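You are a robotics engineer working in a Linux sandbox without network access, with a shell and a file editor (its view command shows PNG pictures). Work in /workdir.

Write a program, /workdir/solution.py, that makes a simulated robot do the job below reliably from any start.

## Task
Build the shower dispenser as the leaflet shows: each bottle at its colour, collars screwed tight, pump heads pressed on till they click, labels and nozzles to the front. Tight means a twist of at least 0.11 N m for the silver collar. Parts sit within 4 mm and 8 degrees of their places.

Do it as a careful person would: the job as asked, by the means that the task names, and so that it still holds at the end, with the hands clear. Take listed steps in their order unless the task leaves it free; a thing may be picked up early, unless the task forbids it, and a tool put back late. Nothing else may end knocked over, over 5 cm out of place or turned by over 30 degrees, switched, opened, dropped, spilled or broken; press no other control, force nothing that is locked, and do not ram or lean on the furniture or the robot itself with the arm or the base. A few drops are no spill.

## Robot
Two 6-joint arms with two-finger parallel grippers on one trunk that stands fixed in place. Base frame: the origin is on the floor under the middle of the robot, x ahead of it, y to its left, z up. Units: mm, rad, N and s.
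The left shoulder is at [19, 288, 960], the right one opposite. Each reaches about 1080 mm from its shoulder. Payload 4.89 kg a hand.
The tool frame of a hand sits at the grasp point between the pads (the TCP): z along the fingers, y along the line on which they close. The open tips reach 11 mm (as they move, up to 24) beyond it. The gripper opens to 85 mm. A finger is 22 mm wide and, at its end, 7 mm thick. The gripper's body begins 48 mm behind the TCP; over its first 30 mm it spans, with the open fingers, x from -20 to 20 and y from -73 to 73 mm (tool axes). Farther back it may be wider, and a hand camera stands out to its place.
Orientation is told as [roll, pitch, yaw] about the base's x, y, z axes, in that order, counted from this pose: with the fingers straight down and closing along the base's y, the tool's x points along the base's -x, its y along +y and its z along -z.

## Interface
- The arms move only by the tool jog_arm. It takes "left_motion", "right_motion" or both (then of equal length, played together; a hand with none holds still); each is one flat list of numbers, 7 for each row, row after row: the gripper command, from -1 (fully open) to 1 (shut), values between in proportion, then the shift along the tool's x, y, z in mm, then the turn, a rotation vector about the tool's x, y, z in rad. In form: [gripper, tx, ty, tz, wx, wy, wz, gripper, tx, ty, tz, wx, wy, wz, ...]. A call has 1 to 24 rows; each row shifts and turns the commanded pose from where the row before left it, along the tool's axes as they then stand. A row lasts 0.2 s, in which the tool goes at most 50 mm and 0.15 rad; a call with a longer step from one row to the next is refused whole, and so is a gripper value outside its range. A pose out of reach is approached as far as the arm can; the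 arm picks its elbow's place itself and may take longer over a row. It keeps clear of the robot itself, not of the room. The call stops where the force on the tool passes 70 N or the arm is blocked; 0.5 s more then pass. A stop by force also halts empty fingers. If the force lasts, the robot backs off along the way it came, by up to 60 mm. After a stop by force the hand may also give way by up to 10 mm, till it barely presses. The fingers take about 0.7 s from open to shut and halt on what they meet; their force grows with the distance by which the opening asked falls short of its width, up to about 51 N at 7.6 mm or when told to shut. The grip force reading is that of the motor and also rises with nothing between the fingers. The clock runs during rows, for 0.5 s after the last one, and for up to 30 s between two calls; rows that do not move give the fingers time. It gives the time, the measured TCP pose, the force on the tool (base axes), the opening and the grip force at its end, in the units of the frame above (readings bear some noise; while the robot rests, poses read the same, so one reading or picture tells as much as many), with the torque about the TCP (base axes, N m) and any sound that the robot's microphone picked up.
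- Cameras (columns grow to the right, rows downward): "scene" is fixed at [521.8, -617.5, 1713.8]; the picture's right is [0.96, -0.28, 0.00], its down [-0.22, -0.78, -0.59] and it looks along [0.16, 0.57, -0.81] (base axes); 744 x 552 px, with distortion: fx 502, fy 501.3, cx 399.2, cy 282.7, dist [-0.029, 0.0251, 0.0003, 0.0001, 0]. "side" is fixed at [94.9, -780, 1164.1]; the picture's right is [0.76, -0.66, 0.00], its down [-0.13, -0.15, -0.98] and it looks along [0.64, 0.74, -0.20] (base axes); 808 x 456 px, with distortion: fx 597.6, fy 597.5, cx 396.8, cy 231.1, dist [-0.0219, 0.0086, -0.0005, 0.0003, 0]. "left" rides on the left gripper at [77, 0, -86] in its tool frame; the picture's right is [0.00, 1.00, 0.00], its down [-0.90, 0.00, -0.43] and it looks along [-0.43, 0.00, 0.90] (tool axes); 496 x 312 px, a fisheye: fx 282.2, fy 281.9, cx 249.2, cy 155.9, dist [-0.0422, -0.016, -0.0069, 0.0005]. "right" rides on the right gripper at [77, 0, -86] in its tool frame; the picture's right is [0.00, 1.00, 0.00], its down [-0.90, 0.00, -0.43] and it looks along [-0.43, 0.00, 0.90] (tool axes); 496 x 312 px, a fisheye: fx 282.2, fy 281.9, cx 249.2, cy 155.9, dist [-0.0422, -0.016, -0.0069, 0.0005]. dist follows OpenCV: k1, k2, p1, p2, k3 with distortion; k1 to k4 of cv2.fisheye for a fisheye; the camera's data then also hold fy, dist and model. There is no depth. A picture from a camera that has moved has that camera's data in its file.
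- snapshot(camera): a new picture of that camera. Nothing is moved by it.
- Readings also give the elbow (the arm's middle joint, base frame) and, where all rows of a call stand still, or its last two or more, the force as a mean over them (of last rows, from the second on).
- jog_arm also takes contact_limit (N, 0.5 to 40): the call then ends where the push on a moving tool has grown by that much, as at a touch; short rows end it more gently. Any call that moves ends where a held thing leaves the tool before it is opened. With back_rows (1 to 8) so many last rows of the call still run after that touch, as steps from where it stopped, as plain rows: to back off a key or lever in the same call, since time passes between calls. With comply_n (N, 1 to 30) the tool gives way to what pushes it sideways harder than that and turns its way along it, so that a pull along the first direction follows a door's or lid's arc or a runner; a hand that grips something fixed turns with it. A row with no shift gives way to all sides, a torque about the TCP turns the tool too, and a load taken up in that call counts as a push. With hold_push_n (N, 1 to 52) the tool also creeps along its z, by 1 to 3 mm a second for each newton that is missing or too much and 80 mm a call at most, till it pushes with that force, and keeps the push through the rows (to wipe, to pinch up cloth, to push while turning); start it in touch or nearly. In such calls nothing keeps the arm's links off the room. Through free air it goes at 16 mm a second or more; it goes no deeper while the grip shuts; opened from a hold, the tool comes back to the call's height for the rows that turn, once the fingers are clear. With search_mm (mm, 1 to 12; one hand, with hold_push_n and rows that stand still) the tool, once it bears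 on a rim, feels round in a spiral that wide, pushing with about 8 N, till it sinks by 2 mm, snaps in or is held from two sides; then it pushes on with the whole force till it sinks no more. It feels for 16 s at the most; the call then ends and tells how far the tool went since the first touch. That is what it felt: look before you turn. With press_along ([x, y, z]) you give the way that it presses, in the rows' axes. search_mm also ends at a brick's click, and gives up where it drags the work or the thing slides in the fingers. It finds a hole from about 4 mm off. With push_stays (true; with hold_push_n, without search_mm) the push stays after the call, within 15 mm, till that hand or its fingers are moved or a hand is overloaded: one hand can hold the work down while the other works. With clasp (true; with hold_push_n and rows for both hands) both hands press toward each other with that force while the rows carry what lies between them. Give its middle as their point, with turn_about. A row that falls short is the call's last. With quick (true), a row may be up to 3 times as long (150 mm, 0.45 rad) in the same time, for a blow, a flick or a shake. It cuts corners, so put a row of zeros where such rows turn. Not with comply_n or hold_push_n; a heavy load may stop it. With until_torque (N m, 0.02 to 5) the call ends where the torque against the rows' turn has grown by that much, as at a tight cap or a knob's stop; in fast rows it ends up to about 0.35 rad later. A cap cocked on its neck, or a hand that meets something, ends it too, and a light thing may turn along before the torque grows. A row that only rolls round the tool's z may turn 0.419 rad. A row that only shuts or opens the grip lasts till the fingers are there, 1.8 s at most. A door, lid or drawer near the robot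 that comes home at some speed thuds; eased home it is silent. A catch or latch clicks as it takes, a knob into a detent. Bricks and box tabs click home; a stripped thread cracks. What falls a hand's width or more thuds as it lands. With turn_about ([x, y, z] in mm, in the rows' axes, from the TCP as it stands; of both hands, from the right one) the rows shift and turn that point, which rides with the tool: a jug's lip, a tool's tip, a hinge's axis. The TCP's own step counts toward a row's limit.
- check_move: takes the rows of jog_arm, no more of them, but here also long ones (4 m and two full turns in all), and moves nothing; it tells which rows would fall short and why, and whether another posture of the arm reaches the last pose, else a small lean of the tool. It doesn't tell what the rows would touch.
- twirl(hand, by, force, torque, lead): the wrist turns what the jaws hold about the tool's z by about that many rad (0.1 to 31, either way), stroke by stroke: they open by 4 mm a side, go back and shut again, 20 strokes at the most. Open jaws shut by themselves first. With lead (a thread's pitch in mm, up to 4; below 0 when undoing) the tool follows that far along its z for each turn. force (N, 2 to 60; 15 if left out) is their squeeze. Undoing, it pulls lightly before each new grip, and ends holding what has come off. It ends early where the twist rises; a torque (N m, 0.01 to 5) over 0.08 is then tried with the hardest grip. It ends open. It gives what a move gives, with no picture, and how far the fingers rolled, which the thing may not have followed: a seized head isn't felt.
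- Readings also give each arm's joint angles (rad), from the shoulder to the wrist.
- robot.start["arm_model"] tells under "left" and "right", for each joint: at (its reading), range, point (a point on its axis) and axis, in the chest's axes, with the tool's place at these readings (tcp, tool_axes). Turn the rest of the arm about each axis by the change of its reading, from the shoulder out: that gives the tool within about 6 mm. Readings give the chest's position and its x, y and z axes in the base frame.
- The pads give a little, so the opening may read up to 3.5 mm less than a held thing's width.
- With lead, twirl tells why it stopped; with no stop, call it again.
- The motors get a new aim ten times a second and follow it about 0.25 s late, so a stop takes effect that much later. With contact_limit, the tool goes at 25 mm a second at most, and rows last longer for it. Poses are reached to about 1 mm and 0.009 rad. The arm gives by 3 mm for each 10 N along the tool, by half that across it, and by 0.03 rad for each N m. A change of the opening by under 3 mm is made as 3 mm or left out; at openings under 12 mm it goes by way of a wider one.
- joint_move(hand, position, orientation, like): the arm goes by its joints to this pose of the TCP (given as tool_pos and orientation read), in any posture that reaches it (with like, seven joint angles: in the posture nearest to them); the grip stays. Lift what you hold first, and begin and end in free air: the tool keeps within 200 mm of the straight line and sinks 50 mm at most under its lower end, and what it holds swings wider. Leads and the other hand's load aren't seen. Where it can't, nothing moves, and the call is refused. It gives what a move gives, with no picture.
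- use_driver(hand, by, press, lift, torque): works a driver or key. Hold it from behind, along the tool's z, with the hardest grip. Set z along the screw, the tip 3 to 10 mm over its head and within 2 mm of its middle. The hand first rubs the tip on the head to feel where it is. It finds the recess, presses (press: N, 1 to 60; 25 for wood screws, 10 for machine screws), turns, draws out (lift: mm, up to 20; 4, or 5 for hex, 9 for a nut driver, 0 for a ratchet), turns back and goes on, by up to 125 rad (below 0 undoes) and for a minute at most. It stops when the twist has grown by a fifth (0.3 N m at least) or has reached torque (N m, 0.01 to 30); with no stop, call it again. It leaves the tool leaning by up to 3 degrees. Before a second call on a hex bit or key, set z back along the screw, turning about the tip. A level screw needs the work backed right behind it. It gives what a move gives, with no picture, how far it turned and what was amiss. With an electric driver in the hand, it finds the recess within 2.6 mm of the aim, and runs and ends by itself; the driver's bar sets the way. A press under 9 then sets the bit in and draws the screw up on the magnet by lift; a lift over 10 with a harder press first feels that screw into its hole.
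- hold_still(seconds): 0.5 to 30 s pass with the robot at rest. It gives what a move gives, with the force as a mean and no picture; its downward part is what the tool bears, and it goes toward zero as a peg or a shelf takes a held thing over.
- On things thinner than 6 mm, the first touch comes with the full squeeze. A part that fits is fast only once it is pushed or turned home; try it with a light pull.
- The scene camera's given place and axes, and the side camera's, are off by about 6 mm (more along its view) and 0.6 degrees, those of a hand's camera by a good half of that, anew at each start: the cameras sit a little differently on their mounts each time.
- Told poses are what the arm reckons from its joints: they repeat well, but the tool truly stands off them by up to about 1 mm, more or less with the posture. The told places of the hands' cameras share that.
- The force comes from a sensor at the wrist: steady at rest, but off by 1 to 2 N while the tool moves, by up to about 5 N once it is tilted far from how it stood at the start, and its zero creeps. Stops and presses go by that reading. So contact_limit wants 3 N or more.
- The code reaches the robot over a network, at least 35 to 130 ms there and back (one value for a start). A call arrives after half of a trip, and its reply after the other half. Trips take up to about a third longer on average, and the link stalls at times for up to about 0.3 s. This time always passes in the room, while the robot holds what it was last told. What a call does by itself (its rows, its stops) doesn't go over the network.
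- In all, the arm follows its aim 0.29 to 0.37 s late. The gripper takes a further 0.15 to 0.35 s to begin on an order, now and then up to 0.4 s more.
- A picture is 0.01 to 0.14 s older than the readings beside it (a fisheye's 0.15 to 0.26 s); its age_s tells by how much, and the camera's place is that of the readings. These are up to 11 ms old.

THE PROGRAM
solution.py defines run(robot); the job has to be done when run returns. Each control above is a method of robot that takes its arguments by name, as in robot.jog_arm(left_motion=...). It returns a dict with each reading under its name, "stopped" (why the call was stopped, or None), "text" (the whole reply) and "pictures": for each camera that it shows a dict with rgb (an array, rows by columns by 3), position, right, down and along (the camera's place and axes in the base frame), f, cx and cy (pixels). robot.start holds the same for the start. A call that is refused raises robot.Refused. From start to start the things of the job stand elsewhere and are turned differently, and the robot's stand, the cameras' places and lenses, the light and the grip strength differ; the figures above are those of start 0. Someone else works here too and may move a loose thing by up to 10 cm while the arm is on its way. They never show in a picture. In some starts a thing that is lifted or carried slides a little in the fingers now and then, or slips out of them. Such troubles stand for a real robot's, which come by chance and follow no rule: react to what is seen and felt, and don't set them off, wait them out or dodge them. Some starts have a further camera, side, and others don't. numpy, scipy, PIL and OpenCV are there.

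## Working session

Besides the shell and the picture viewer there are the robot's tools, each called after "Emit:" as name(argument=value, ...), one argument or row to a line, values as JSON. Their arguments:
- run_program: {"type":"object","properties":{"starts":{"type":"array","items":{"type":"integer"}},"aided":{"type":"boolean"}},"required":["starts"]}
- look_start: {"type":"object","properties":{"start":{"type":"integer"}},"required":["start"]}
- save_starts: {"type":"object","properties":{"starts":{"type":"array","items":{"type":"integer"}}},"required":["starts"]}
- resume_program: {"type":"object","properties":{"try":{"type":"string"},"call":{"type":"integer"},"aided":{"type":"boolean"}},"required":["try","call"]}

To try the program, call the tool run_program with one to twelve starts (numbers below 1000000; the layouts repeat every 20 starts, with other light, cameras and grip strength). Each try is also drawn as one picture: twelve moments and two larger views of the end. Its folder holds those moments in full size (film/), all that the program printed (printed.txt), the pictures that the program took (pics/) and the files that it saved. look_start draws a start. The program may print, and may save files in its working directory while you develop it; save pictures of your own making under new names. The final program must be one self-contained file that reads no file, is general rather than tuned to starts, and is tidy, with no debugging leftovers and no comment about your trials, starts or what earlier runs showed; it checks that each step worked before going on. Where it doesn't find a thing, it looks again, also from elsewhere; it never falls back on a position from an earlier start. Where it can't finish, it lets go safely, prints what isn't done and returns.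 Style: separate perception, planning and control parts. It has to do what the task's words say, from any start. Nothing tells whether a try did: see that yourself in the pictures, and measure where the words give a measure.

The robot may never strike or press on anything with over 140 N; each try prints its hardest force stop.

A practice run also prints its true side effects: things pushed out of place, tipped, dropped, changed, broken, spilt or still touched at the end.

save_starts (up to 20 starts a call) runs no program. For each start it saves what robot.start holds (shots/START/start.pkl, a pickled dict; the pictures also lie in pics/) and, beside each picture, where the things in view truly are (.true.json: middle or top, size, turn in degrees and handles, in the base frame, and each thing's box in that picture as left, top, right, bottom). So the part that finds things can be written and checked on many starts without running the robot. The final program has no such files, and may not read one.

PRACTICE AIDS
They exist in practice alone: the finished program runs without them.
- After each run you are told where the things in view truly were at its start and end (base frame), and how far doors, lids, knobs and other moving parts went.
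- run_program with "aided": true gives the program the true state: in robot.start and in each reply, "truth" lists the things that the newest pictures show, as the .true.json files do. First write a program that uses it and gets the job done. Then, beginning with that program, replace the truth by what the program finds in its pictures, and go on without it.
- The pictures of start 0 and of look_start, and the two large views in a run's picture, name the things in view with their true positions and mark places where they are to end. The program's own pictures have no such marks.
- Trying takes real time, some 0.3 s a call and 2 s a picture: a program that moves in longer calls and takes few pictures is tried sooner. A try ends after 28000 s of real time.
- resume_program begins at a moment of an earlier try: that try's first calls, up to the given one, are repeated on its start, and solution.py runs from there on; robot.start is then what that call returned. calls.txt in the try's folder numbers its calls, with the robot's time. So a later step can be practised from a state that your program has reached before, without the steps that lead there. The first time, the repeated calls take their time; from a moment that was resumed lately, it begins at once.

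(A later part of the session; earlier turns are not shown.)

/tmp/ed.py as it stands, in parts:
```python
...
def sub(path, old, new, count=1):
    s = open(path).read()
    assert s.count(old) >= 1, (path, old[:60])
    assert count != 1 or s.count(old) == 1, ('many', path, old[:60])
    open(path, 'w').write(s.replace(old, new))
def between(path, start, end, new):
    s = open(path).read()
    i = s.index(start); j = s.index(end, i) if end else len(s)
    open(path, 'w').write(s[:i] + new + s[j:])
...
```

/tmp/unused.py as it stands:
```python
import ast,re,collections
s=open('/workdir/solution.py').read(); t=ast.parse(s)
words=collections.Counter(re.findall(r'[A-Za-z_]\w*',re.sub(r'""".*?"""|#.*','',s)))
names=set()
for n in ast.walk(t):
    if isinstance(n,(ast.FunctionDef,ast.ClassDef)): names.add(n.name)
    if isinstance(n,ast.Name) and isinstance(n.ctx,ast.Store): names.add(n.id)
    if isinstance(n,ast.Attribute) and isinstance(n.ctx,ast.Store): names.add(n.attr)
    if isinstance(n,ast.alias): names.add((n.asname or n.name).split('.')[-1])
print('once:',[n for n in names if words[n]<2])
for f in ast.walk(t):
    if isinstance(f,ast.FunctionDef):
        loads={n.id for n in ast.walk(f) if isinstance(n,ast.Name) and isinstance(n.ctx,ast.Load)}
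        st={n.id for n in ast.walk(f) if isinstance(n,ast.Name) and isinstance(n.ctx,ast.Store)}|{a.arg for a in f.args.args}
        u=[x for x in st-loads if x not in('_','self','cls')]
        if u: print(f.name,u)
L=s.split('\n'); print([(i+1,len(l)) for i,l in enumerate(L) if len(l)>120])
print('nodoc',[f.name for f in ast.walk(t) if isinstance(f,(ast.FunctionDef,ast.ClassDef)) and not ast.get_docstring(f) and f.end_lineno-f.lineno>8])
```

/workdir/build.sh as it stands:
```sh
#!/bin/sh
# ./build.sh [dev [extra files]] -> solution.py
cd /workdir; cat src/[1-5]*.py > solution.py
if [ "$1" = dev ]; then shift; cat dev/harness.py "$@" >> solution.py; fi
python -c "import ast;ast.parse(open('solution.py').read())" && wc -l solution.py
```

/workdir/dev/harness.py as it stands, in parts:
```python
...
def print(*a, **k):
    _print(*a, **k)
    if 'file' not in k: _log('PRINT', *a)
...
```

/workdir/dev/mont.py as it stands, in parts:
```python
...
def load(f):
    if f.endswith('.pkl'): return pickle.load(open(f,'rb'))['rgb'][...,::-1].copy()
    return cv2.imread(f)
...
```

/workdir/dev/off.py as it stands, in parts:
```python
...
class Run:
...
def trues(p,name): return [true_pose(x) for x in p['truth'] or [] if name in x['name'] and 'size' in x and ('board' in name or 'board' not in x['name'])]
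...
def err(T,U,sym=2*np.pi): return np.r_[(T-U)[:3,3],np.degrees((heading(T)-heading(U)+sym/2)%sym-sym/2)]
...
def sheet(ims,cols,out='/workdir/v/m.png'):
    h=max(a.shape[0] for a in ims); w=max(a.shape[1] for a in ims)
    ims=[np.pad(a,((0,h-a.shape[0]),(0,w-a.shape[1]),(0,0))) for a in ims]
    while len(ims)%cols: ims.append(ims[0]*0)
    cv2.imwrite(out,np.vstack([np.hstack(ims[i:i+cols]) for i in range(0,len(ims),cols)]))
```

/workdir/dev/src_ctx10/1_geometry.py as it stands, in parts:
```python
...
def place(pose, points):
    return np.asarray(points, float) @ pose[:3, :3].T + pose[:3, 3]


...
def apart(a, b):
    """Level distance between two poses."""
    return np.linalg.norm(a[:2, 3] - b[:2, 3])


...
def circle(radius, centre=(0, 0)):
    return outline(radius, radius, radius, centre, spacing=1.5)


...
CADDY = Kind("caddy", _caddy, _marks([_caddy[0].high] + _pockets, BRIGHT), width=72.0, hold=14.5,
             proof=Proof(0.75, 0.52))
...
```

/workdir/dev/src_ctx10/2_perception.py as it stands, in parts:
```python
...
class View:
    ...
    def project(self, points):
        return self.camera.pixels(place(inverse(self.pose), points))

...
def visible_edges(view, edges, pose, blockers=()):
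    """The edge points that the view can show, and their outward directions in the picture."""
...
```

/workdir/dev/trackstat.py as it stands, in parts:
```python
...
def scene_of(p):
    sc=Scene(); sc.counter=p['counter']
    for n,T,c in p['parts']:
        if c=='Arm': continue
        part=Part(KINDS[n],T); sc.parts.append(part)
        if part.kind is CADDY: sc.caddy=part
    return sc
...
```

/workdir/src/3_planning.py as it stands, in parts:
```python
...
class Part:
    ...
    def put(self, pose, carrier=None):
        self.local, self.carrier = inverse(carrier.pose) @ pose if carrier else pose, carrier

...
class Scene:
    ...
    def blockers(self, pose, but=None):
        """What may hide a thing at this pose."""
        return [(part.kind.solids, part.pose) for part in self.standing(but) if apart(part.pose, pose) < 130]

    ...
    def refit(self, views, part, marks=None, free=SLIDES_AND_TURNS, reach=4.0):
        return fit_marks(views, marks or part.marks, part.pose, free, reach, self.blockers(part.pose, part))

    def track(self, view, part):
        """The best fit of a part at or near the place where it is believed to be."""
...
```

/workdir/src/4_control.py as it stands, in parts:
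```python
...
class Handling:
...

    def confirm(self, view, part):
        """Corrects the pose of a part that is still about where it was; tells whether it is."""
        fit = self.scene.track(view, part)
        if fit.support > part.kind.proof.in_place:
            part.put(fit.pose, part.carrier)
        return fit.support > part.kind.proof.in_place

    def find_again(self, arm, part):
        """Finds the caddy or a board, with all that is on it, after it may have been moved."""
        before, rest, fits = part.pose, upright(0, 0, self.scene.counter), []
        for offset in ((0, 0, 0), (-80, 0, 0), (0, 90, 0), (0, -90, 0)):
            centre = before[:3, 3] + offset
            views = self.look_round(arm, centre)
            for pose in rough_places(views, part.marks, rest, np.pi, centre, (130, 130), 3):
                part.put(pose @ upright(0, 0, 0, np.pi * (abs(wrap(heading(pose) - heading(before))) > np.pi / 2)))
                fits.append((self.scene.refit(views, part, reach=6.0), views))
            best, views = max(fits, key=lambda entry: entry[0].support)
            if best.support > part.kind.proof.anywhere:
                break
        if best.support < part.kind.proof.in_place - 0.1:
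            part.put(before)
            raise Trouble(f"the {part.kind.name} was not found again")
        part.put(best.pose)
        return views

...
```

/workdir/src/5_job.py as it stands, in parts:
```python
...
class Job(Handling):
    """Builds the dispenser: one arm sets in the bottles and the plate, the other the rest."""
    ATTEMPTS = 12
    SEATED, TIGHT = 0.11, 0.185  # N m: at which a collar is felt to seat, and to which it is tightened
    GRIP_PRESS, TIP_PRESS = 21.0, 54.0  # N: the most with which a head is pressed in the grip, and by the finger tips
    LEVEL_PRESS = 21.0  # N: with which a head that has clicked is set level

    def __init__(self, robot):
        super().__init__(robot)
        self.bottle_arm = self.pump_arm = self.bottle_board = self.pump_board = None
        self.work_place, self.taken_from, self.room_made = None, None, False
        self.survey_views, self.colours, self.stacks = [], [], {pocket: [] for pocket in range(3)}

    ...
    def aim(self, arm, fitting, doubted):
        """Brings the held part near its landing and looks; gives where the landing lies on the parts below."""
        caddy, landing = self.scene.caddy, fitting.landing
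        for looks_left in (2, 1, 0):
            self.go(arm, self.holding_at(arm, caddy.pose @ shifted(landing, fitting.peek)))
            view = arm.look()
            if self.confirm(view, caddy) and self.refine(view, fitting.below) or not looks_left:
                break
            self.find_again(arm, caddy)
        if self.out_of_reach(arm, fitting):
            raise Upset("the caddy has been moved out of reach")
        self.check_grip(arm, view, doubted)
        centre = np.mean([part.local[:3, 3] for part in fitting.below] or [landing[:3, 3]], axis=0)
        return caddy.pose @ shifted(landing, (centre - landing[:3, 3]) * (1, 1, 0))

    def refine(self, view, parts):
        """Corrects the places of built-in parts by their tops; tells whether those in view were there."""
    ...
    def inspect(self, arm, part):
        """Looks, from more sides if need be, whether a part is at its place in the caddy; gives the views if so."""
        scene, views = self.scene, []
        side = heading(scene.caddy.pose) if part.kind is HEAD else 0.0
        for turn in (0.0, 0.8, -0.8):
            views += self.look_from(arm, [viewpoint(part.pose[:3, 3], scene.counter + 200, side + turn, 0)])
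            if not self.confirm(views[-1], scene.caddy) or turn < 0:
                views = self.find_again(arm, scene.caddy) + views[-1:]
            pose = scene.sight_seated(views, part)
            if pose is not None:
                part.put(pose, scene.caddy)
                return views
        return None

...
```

```bash
cd /workdir; for d in runs/035_start*; do echo "== $d"; grep -E "JUMP|FEEL|SLIP|PRINT|RAISED|stopped|lowered .* False|NOT" $d/log.txt | grep -v "twist\|torque" | cut -c1-150; done; grep -h "aim" /dev/null; for d in runs/035_start*; do grep -B1 "grip .* bottle" $d/log.txt | grep "refit caddy" | cut -d' ' -f5- ; done
```

```text
== runs/035_start180
72s take RAISED Lost('the caddy is not where it was')
72s PRINT Looking again: the caddy is not where it was.
96s stopped stopped in row 6 (right hand): the held thing left the tool; the commanded pose is now the measured one
96s SLIP caddy at [668.5 -71.8 873.3] from [680.9 -54.9 838.7] caddy [668.5 -71.8 873.3]
96s PRINT Looking again: the caddy slipped out of the fingers.
130s FEEL caught at [-0.1  1.1  6.6] [-0.6 -0.1 -4. ]
716s FEEL caught at [0.  0.6 5.7] [0.1 0.  1.9]
772s FEEL caught at [ 0.1 -0.2  5.6] [ 0.  -0.2  1.2]
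829s FEEL caught at [1.  0.2 5.2] [ 0.3 -0.2  1.5]
842s PRINT The dispenser is built.
== runs/035_start185
234s FEEL caught at [-0.1 -0.   4.5] [-0.4 -0.6  1.8]
643s FEEL caught at [0.  0.1 4.8] [ 0.  -0.2  1.6]
697s FEEL caught at [-0.1 -0.   4.6] [-0.3 -0.3  2.1]
758s FEEL caught at [0.5 0.3 5.6] [0.5 0.4 1.9]
772s PRINT The dispenser is built.
== runs/035_start198
202s #30 JUMP caddy sup 0.86 n91 d [ 0.4 -5.1  0. ] err [ 0.1 -5.6  0.1 -0.1  0. ]
209s FEEL caught at [ 0.1  0.2 28.2] [-0.4  0.   1.5]
212s FEEL caught at [-0.1  0.6 26.7] [-0.5  0.7  0.5]
215s FEEL caught at [ 0.1 -0.1 27.8] [-0.3  0.1  1. ]
219s FEEL caught at [-0.1 -0.5 27.7] [-0.2 -0.3  0.9]
222s FEEL caught at [ 0.3  0.5 27.8] [-0.3 -0.1  0.7]
234s #31 JUMP caddy sup 0.81 n138 d [-0.3  5.2  0. ] err [-0.2 -0.4  0.1  0.1  0. ]
706s FEEL caught at [0.  0.  4.2] [-0.3 -0.8  0.9]
768s PRINT The dispenser is built.
== runs/035_start200
664s FEEL caught at [ 0.1 -0.   4.4] [0.8 0.  1.3]
720s FEEL caught at [ 0.3 -0.2  4.4] [ 0.4 -0.7  1.1]
775s FEEL caught at [ 0.6 -0.5  4.8] [ 1.  -0.9  0.9]
789s PRINT The dispenser is built.
== runs/035_start76
719s FEEL caught at [ 0.3 -0.   4.2] [-0.2  0.4  2.4]
732s PRINT The dispenser is built.
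== runs/035_start85
644s FEEL caught at [-0.3  0.4  5.1] [0.  0.2 2.1]
749s FEEL caught at [0.  0.1 5.1] [0.1 0.2 1.7]
761s PRINT The dispenser is built.
sup 0.93 n79 d [-0.5  0.3  0. ] 0.1 err [0.5 0.4 0.7 0.1 0. ]
sup 0.84 n151 d [ 0.7 -0.5  0. ] 0.1 err [0.4 0.3 0.7 0.2 0. ]
sup 0.93 n112 d [0.4 0.4 0. ] -0.2 err [ 0.1  0.5  0.7 -0.1  0. ]
sup 0.82 n79 d [ 0.1 -0.1  0. ] -0.1 err [ 0.1 -0.  -0.2 -0.5  0. ]
sup 0.84 n152 d [-0.  0.  0.] -0.2 err [ 0.1  0.1 -0.2 -0.5  0. ]
sup 0.94 n112 d [0.6 0.3 0. ] -0.1 err [ 0.4  0.2 -0.2 -0.5  0. ]
sup 0.90 n162 d [-0.2  0.1  0. ] 0.1 err [ 0.3 -0.4  0.1 -0.1  0. ]
sup 0.91 n80 d [-0.5 -0.2  0. ] 0.2 err [-0.4 -0.7  0.1  0.1  0. ]
sup 0.90 n79 d [-0.2 -1.2  0. ] 0.1 err [-0.3 -0.3 -0.6  0.   0. ]
sup 0.78 n156 d [-0.3  0.4  0. ] -0.2 err [-0.4  0.2 -0.6 -0.3  0. ]
sup 0.89 n104 d [0.  0.3 0. ] -0.0 err [-0.5 -0.2 -0.6 -0.3  0. ]
sup 0.91 n79 d [ 0.  -0.6  0. ] -0.2 err [-0.8 -0.5  0.5 -0.   0. ]
sup 0.80 n154 d [-0.1 -0.2  0. ] -0.0 err [-0.5 -0.1  0.5  0.2  0. ]
sup 0.87 n110 d [ 0.5 -0.1  0. ] -0.0 err [-0.  -0.3  0.5 -0.   0. ]
sup 0.91 n80 d [-0.8  0.2  0. ] -0.4 err [ 0.1 -0.4  0.1 -0.3  0. ]
sup 0.78 n157 d [-0.4  0.7  0. ] -0.1 err [ 0.3 -0.   0.1  0.   0. ]
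sup 0.95 n111 d [0.2 0.2 0. ] -0.1 err [ 0.8 -0.3  0.1 -0.1  0. ]
```

```bash
cd /workdir && grep -E "^(19|20|21|22|23)[0-9]s" runs/035_start198/log.txt | cut -c1-140; cat > /tmp/v1.py <<'E'
exec(open('/workdir/dev/trackstat.py').read().split("if __name__")[0])
R=Run('035_start198'); p=R[30]; sc=scene_of(p); v=p['v']; U=trues(p,'caddy')[0]
f0=sc.refit([v],sc.caddy); f1=sc.track(v,sc.caddy); print(p['tcp'],err(sc.caddy.pose,U)); print(f0.support,f0.edges,err(f0.pose,U),f1.support,f1.edges,err(f1.pose,U))
def dr(T):
    a=cv2.resize(v.raw[...,::-1],None,fx=4,fy=4,interpolation=cv2.INTER_CUBIC)
    for e,_ in CADDY.marks:
        P,n=visible_edges(v,e,T,sc.blockers(T,sc.caddy))
        for u in (v.project(place(T,P))+.5)*4-.5 if len(P) else []: cv2.circle(a,(int(u[0]),int(u[1])),2,(0,0,255),-1)
    return a[150:1050,650:1350]
sheet([dr(U),dr(f1.pose)],2)
E
python3 /tmp/v1.py
```

```text
194s #29 refit purple bottle sup 0.74 n211 d [ 0.6 -0.   0. ] -0.2 err [ 2.2 -0.6  0.1  0.3  0. ]
196s took purple bottle w 45.3 yaw -30 lean 0 cost 1 at [798.2 472.2 929.9]
202s #30 refit caddy sup 0.82 n91 d [ 0.4 -5.   0. ] 0.1 err [ 0.1 -5.5  0.1 -0.1  0. ]
202s #30 JUMP caddy sup 0.86 n91 d [ 0.4 -5.1  0. ] err [ 0.1 -5.6  0.1 -0.1  0. ]
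202s #30 grip purple bottle w 45.3 sup 1 d [0. 0. 0.] [0. 0. 0.] after err [-0.4  0.2 -0.1  0.7  1. ]
209s FEEL caught at [ 0.1  0.2 28.2] [-0.4  0.   1.5]
212s FEEL caught at [-0.1  0.6 26.7] [-0.5  0.7  0.5]
215s FEEL caught at [ 0.1 -0.1 27.8] [-0.3  0.1  1. ]
219s FEEL caught at [-0.1 -0.5 27.7] [-0.2 -0.3  0.9]
222s FEEL caught at [ 0.3  0.5 27.8] [-0.3 -0.1  0.7]
227s lowered purple bottle True off [-0.2  3.8 -0.2] F [0.2 0.6 1. ]
234s #31 refit caddy sup 0.81 n138 d [-0.3  5.2  0. ] 0.2 err [-0.2 -0.4  0.1  0.1  0. ]
234s #31 JUMP caddy sup 0.81 n138 d [-0.3  5.2  0. ] err [-0.2 -0.4  0.1  0.1  0. ]
234s #31 refit purple bottle top sup 0.90 n151 d [-0.1 -1.   0. ] -1.1 err [-0.2 -0.4  0.1 -1.1  0. ]
234s #31 seated purple bottle err [-0.2 -0.4  0.1 -1.1  0. ]
[ 665.4  104.1 1056.7] [-0.22 -0.47  0.12 -0.24]
0.8224271822946974 91 [ 0.14 -5.5   0.12 -0.12] 0.8561261921552202 91 [ 0.13 -5.6   0.12 -0.12]
```

View /workdir/v/m.png

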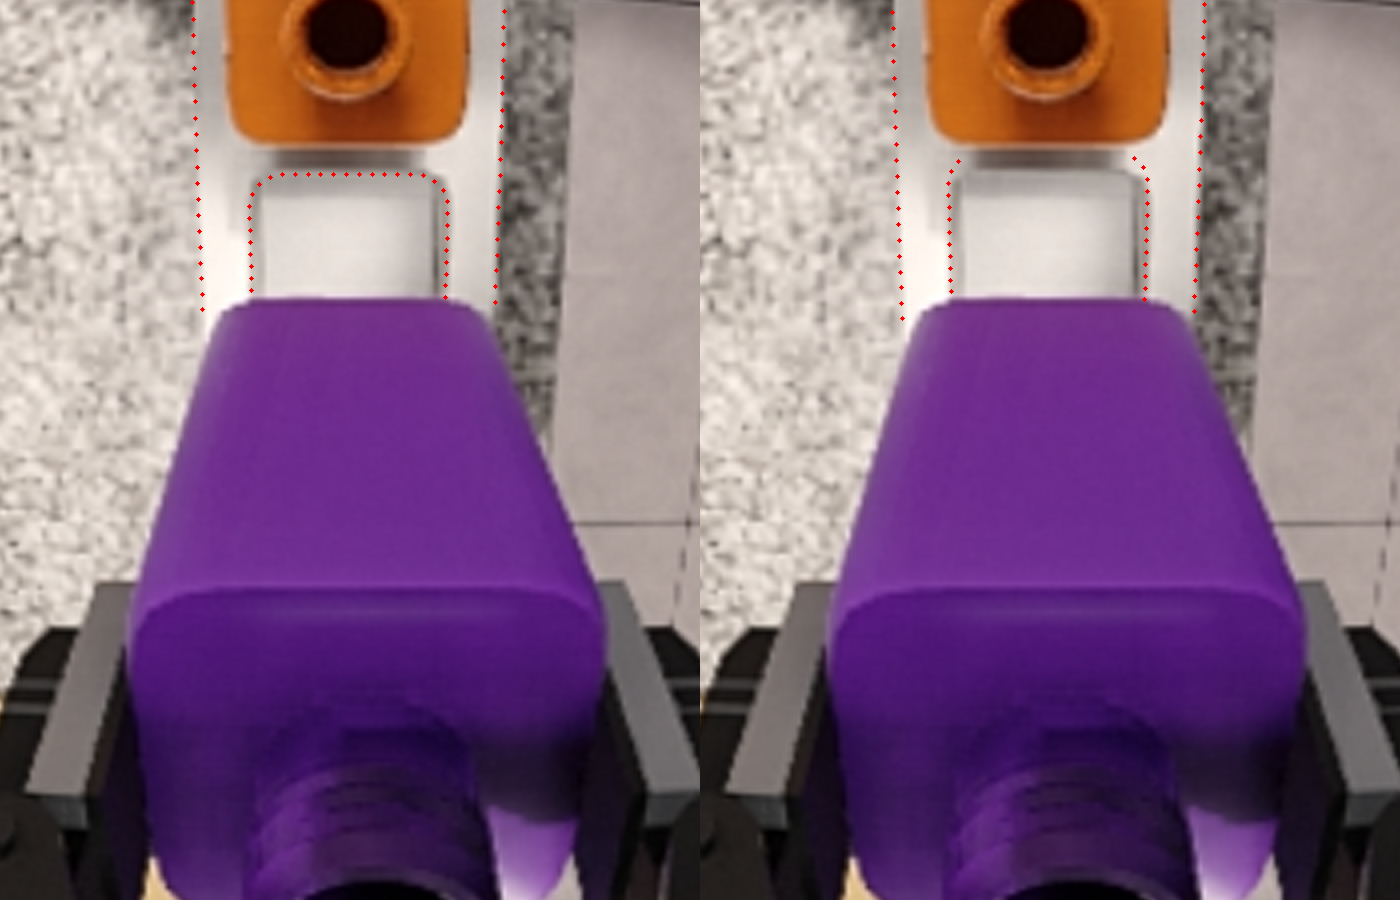

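```bash
cd /workdir && python3 - <<'E'
exec(open('dev/ed.py').read())
between(C,'    def confirm(self, view, part):','    def find_again(','''    def confirm(self, view, part, leeway=np.inf):
        """Corrects the pose of a part that is still about where it was, within leeway; tells whether it is."""
        fit = self.scene.track(view, part)
        there = fit.support > part.kind.proof.in_place and apart(fit.pose, part.pose) < leeway
        if there:
            part.put(fit.pose, part.carrier)
        return there

''')
sub(J,'''    ATTEMPTS = 12
''','''    ATTEMPTS = 12
    LEEWAY = 3.0  # mm: if one picture shows the caddy farther than this from its place, it is looked at from more sides
''')
sub(J,"if self.confirm(view, caddy) and self.refine(","if self.confirm(view, caddy, self.LEEWAY) and self.refine(")
sub(J,"if not self.confirm(views[-1], scene.caddy) or turn < 0:","if not self.confirm(views[-1], scene.caddy, self.LEEWAY) or turn < 0:")
E
grep -n -A3 "^def apart" src/1_geometry.py; ./build.sh; python3 /tmp/unused.py; OMP_NUM_THREADS=1 python3 dev/trackstat.py 035 032 030 017 && python3 - <<'E'
import pickle,numpy as np,collections
res=pickle.load(open('/tmp/trackstat.pkl','rb')); N=np.linalg.norm
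g=collections.defaultdict(list)
for r in res:
    if N(r['prior'])<3 and not(r['run']=='032_start200' and 'bottles-aim' in r['tag']): g[r['tag'].split('-')[0]+'-'+r['tag'].split('-')[-1]].append(N(r['e1']-r['prior']))
for k,v in g.items(): print(k,len(v),np.round(np.percentile(v,[50,95,100]),1),sum(np.array(v)>3))
E
```

```text
109:def apart(a, b):
110-    """Level distance between two poses."""
111-    return np.linalg.norm(a[:2, 3] - b[:2, 3])
112-
2132 solution.py
once: []
[]
nodoc []
540
fit_bottles-aim 67 [0.7 1.2 5.1] 1
fit_bottles-inspect 65 [0.7 1.1 1.4] 0
fit_plate-aim 22 [0.8 1.5 1.9] 0
fit_plate-inspect 22 [0.7 1.5 1.6] 0
fit_pumps-aim 66 [0.5 1.4 1.7] 0
fit_pumps-inspect 66 [0.3 0.6 1. ] 0
fit_collars-aim 66 [0.4 0.8 0.9] 0
fit_heads-aim 65 [0.5 1.1 1.5] 0
fit_heads-inspect 67 [0.6 1.3 3.7] 1
```

```bash
cd /workdir && ./build.sh && cp solution.py dev/sol_036.py && grep -c "harness\|pickle\|truth" solution.py
```

```text
2132 solution.py
0
```

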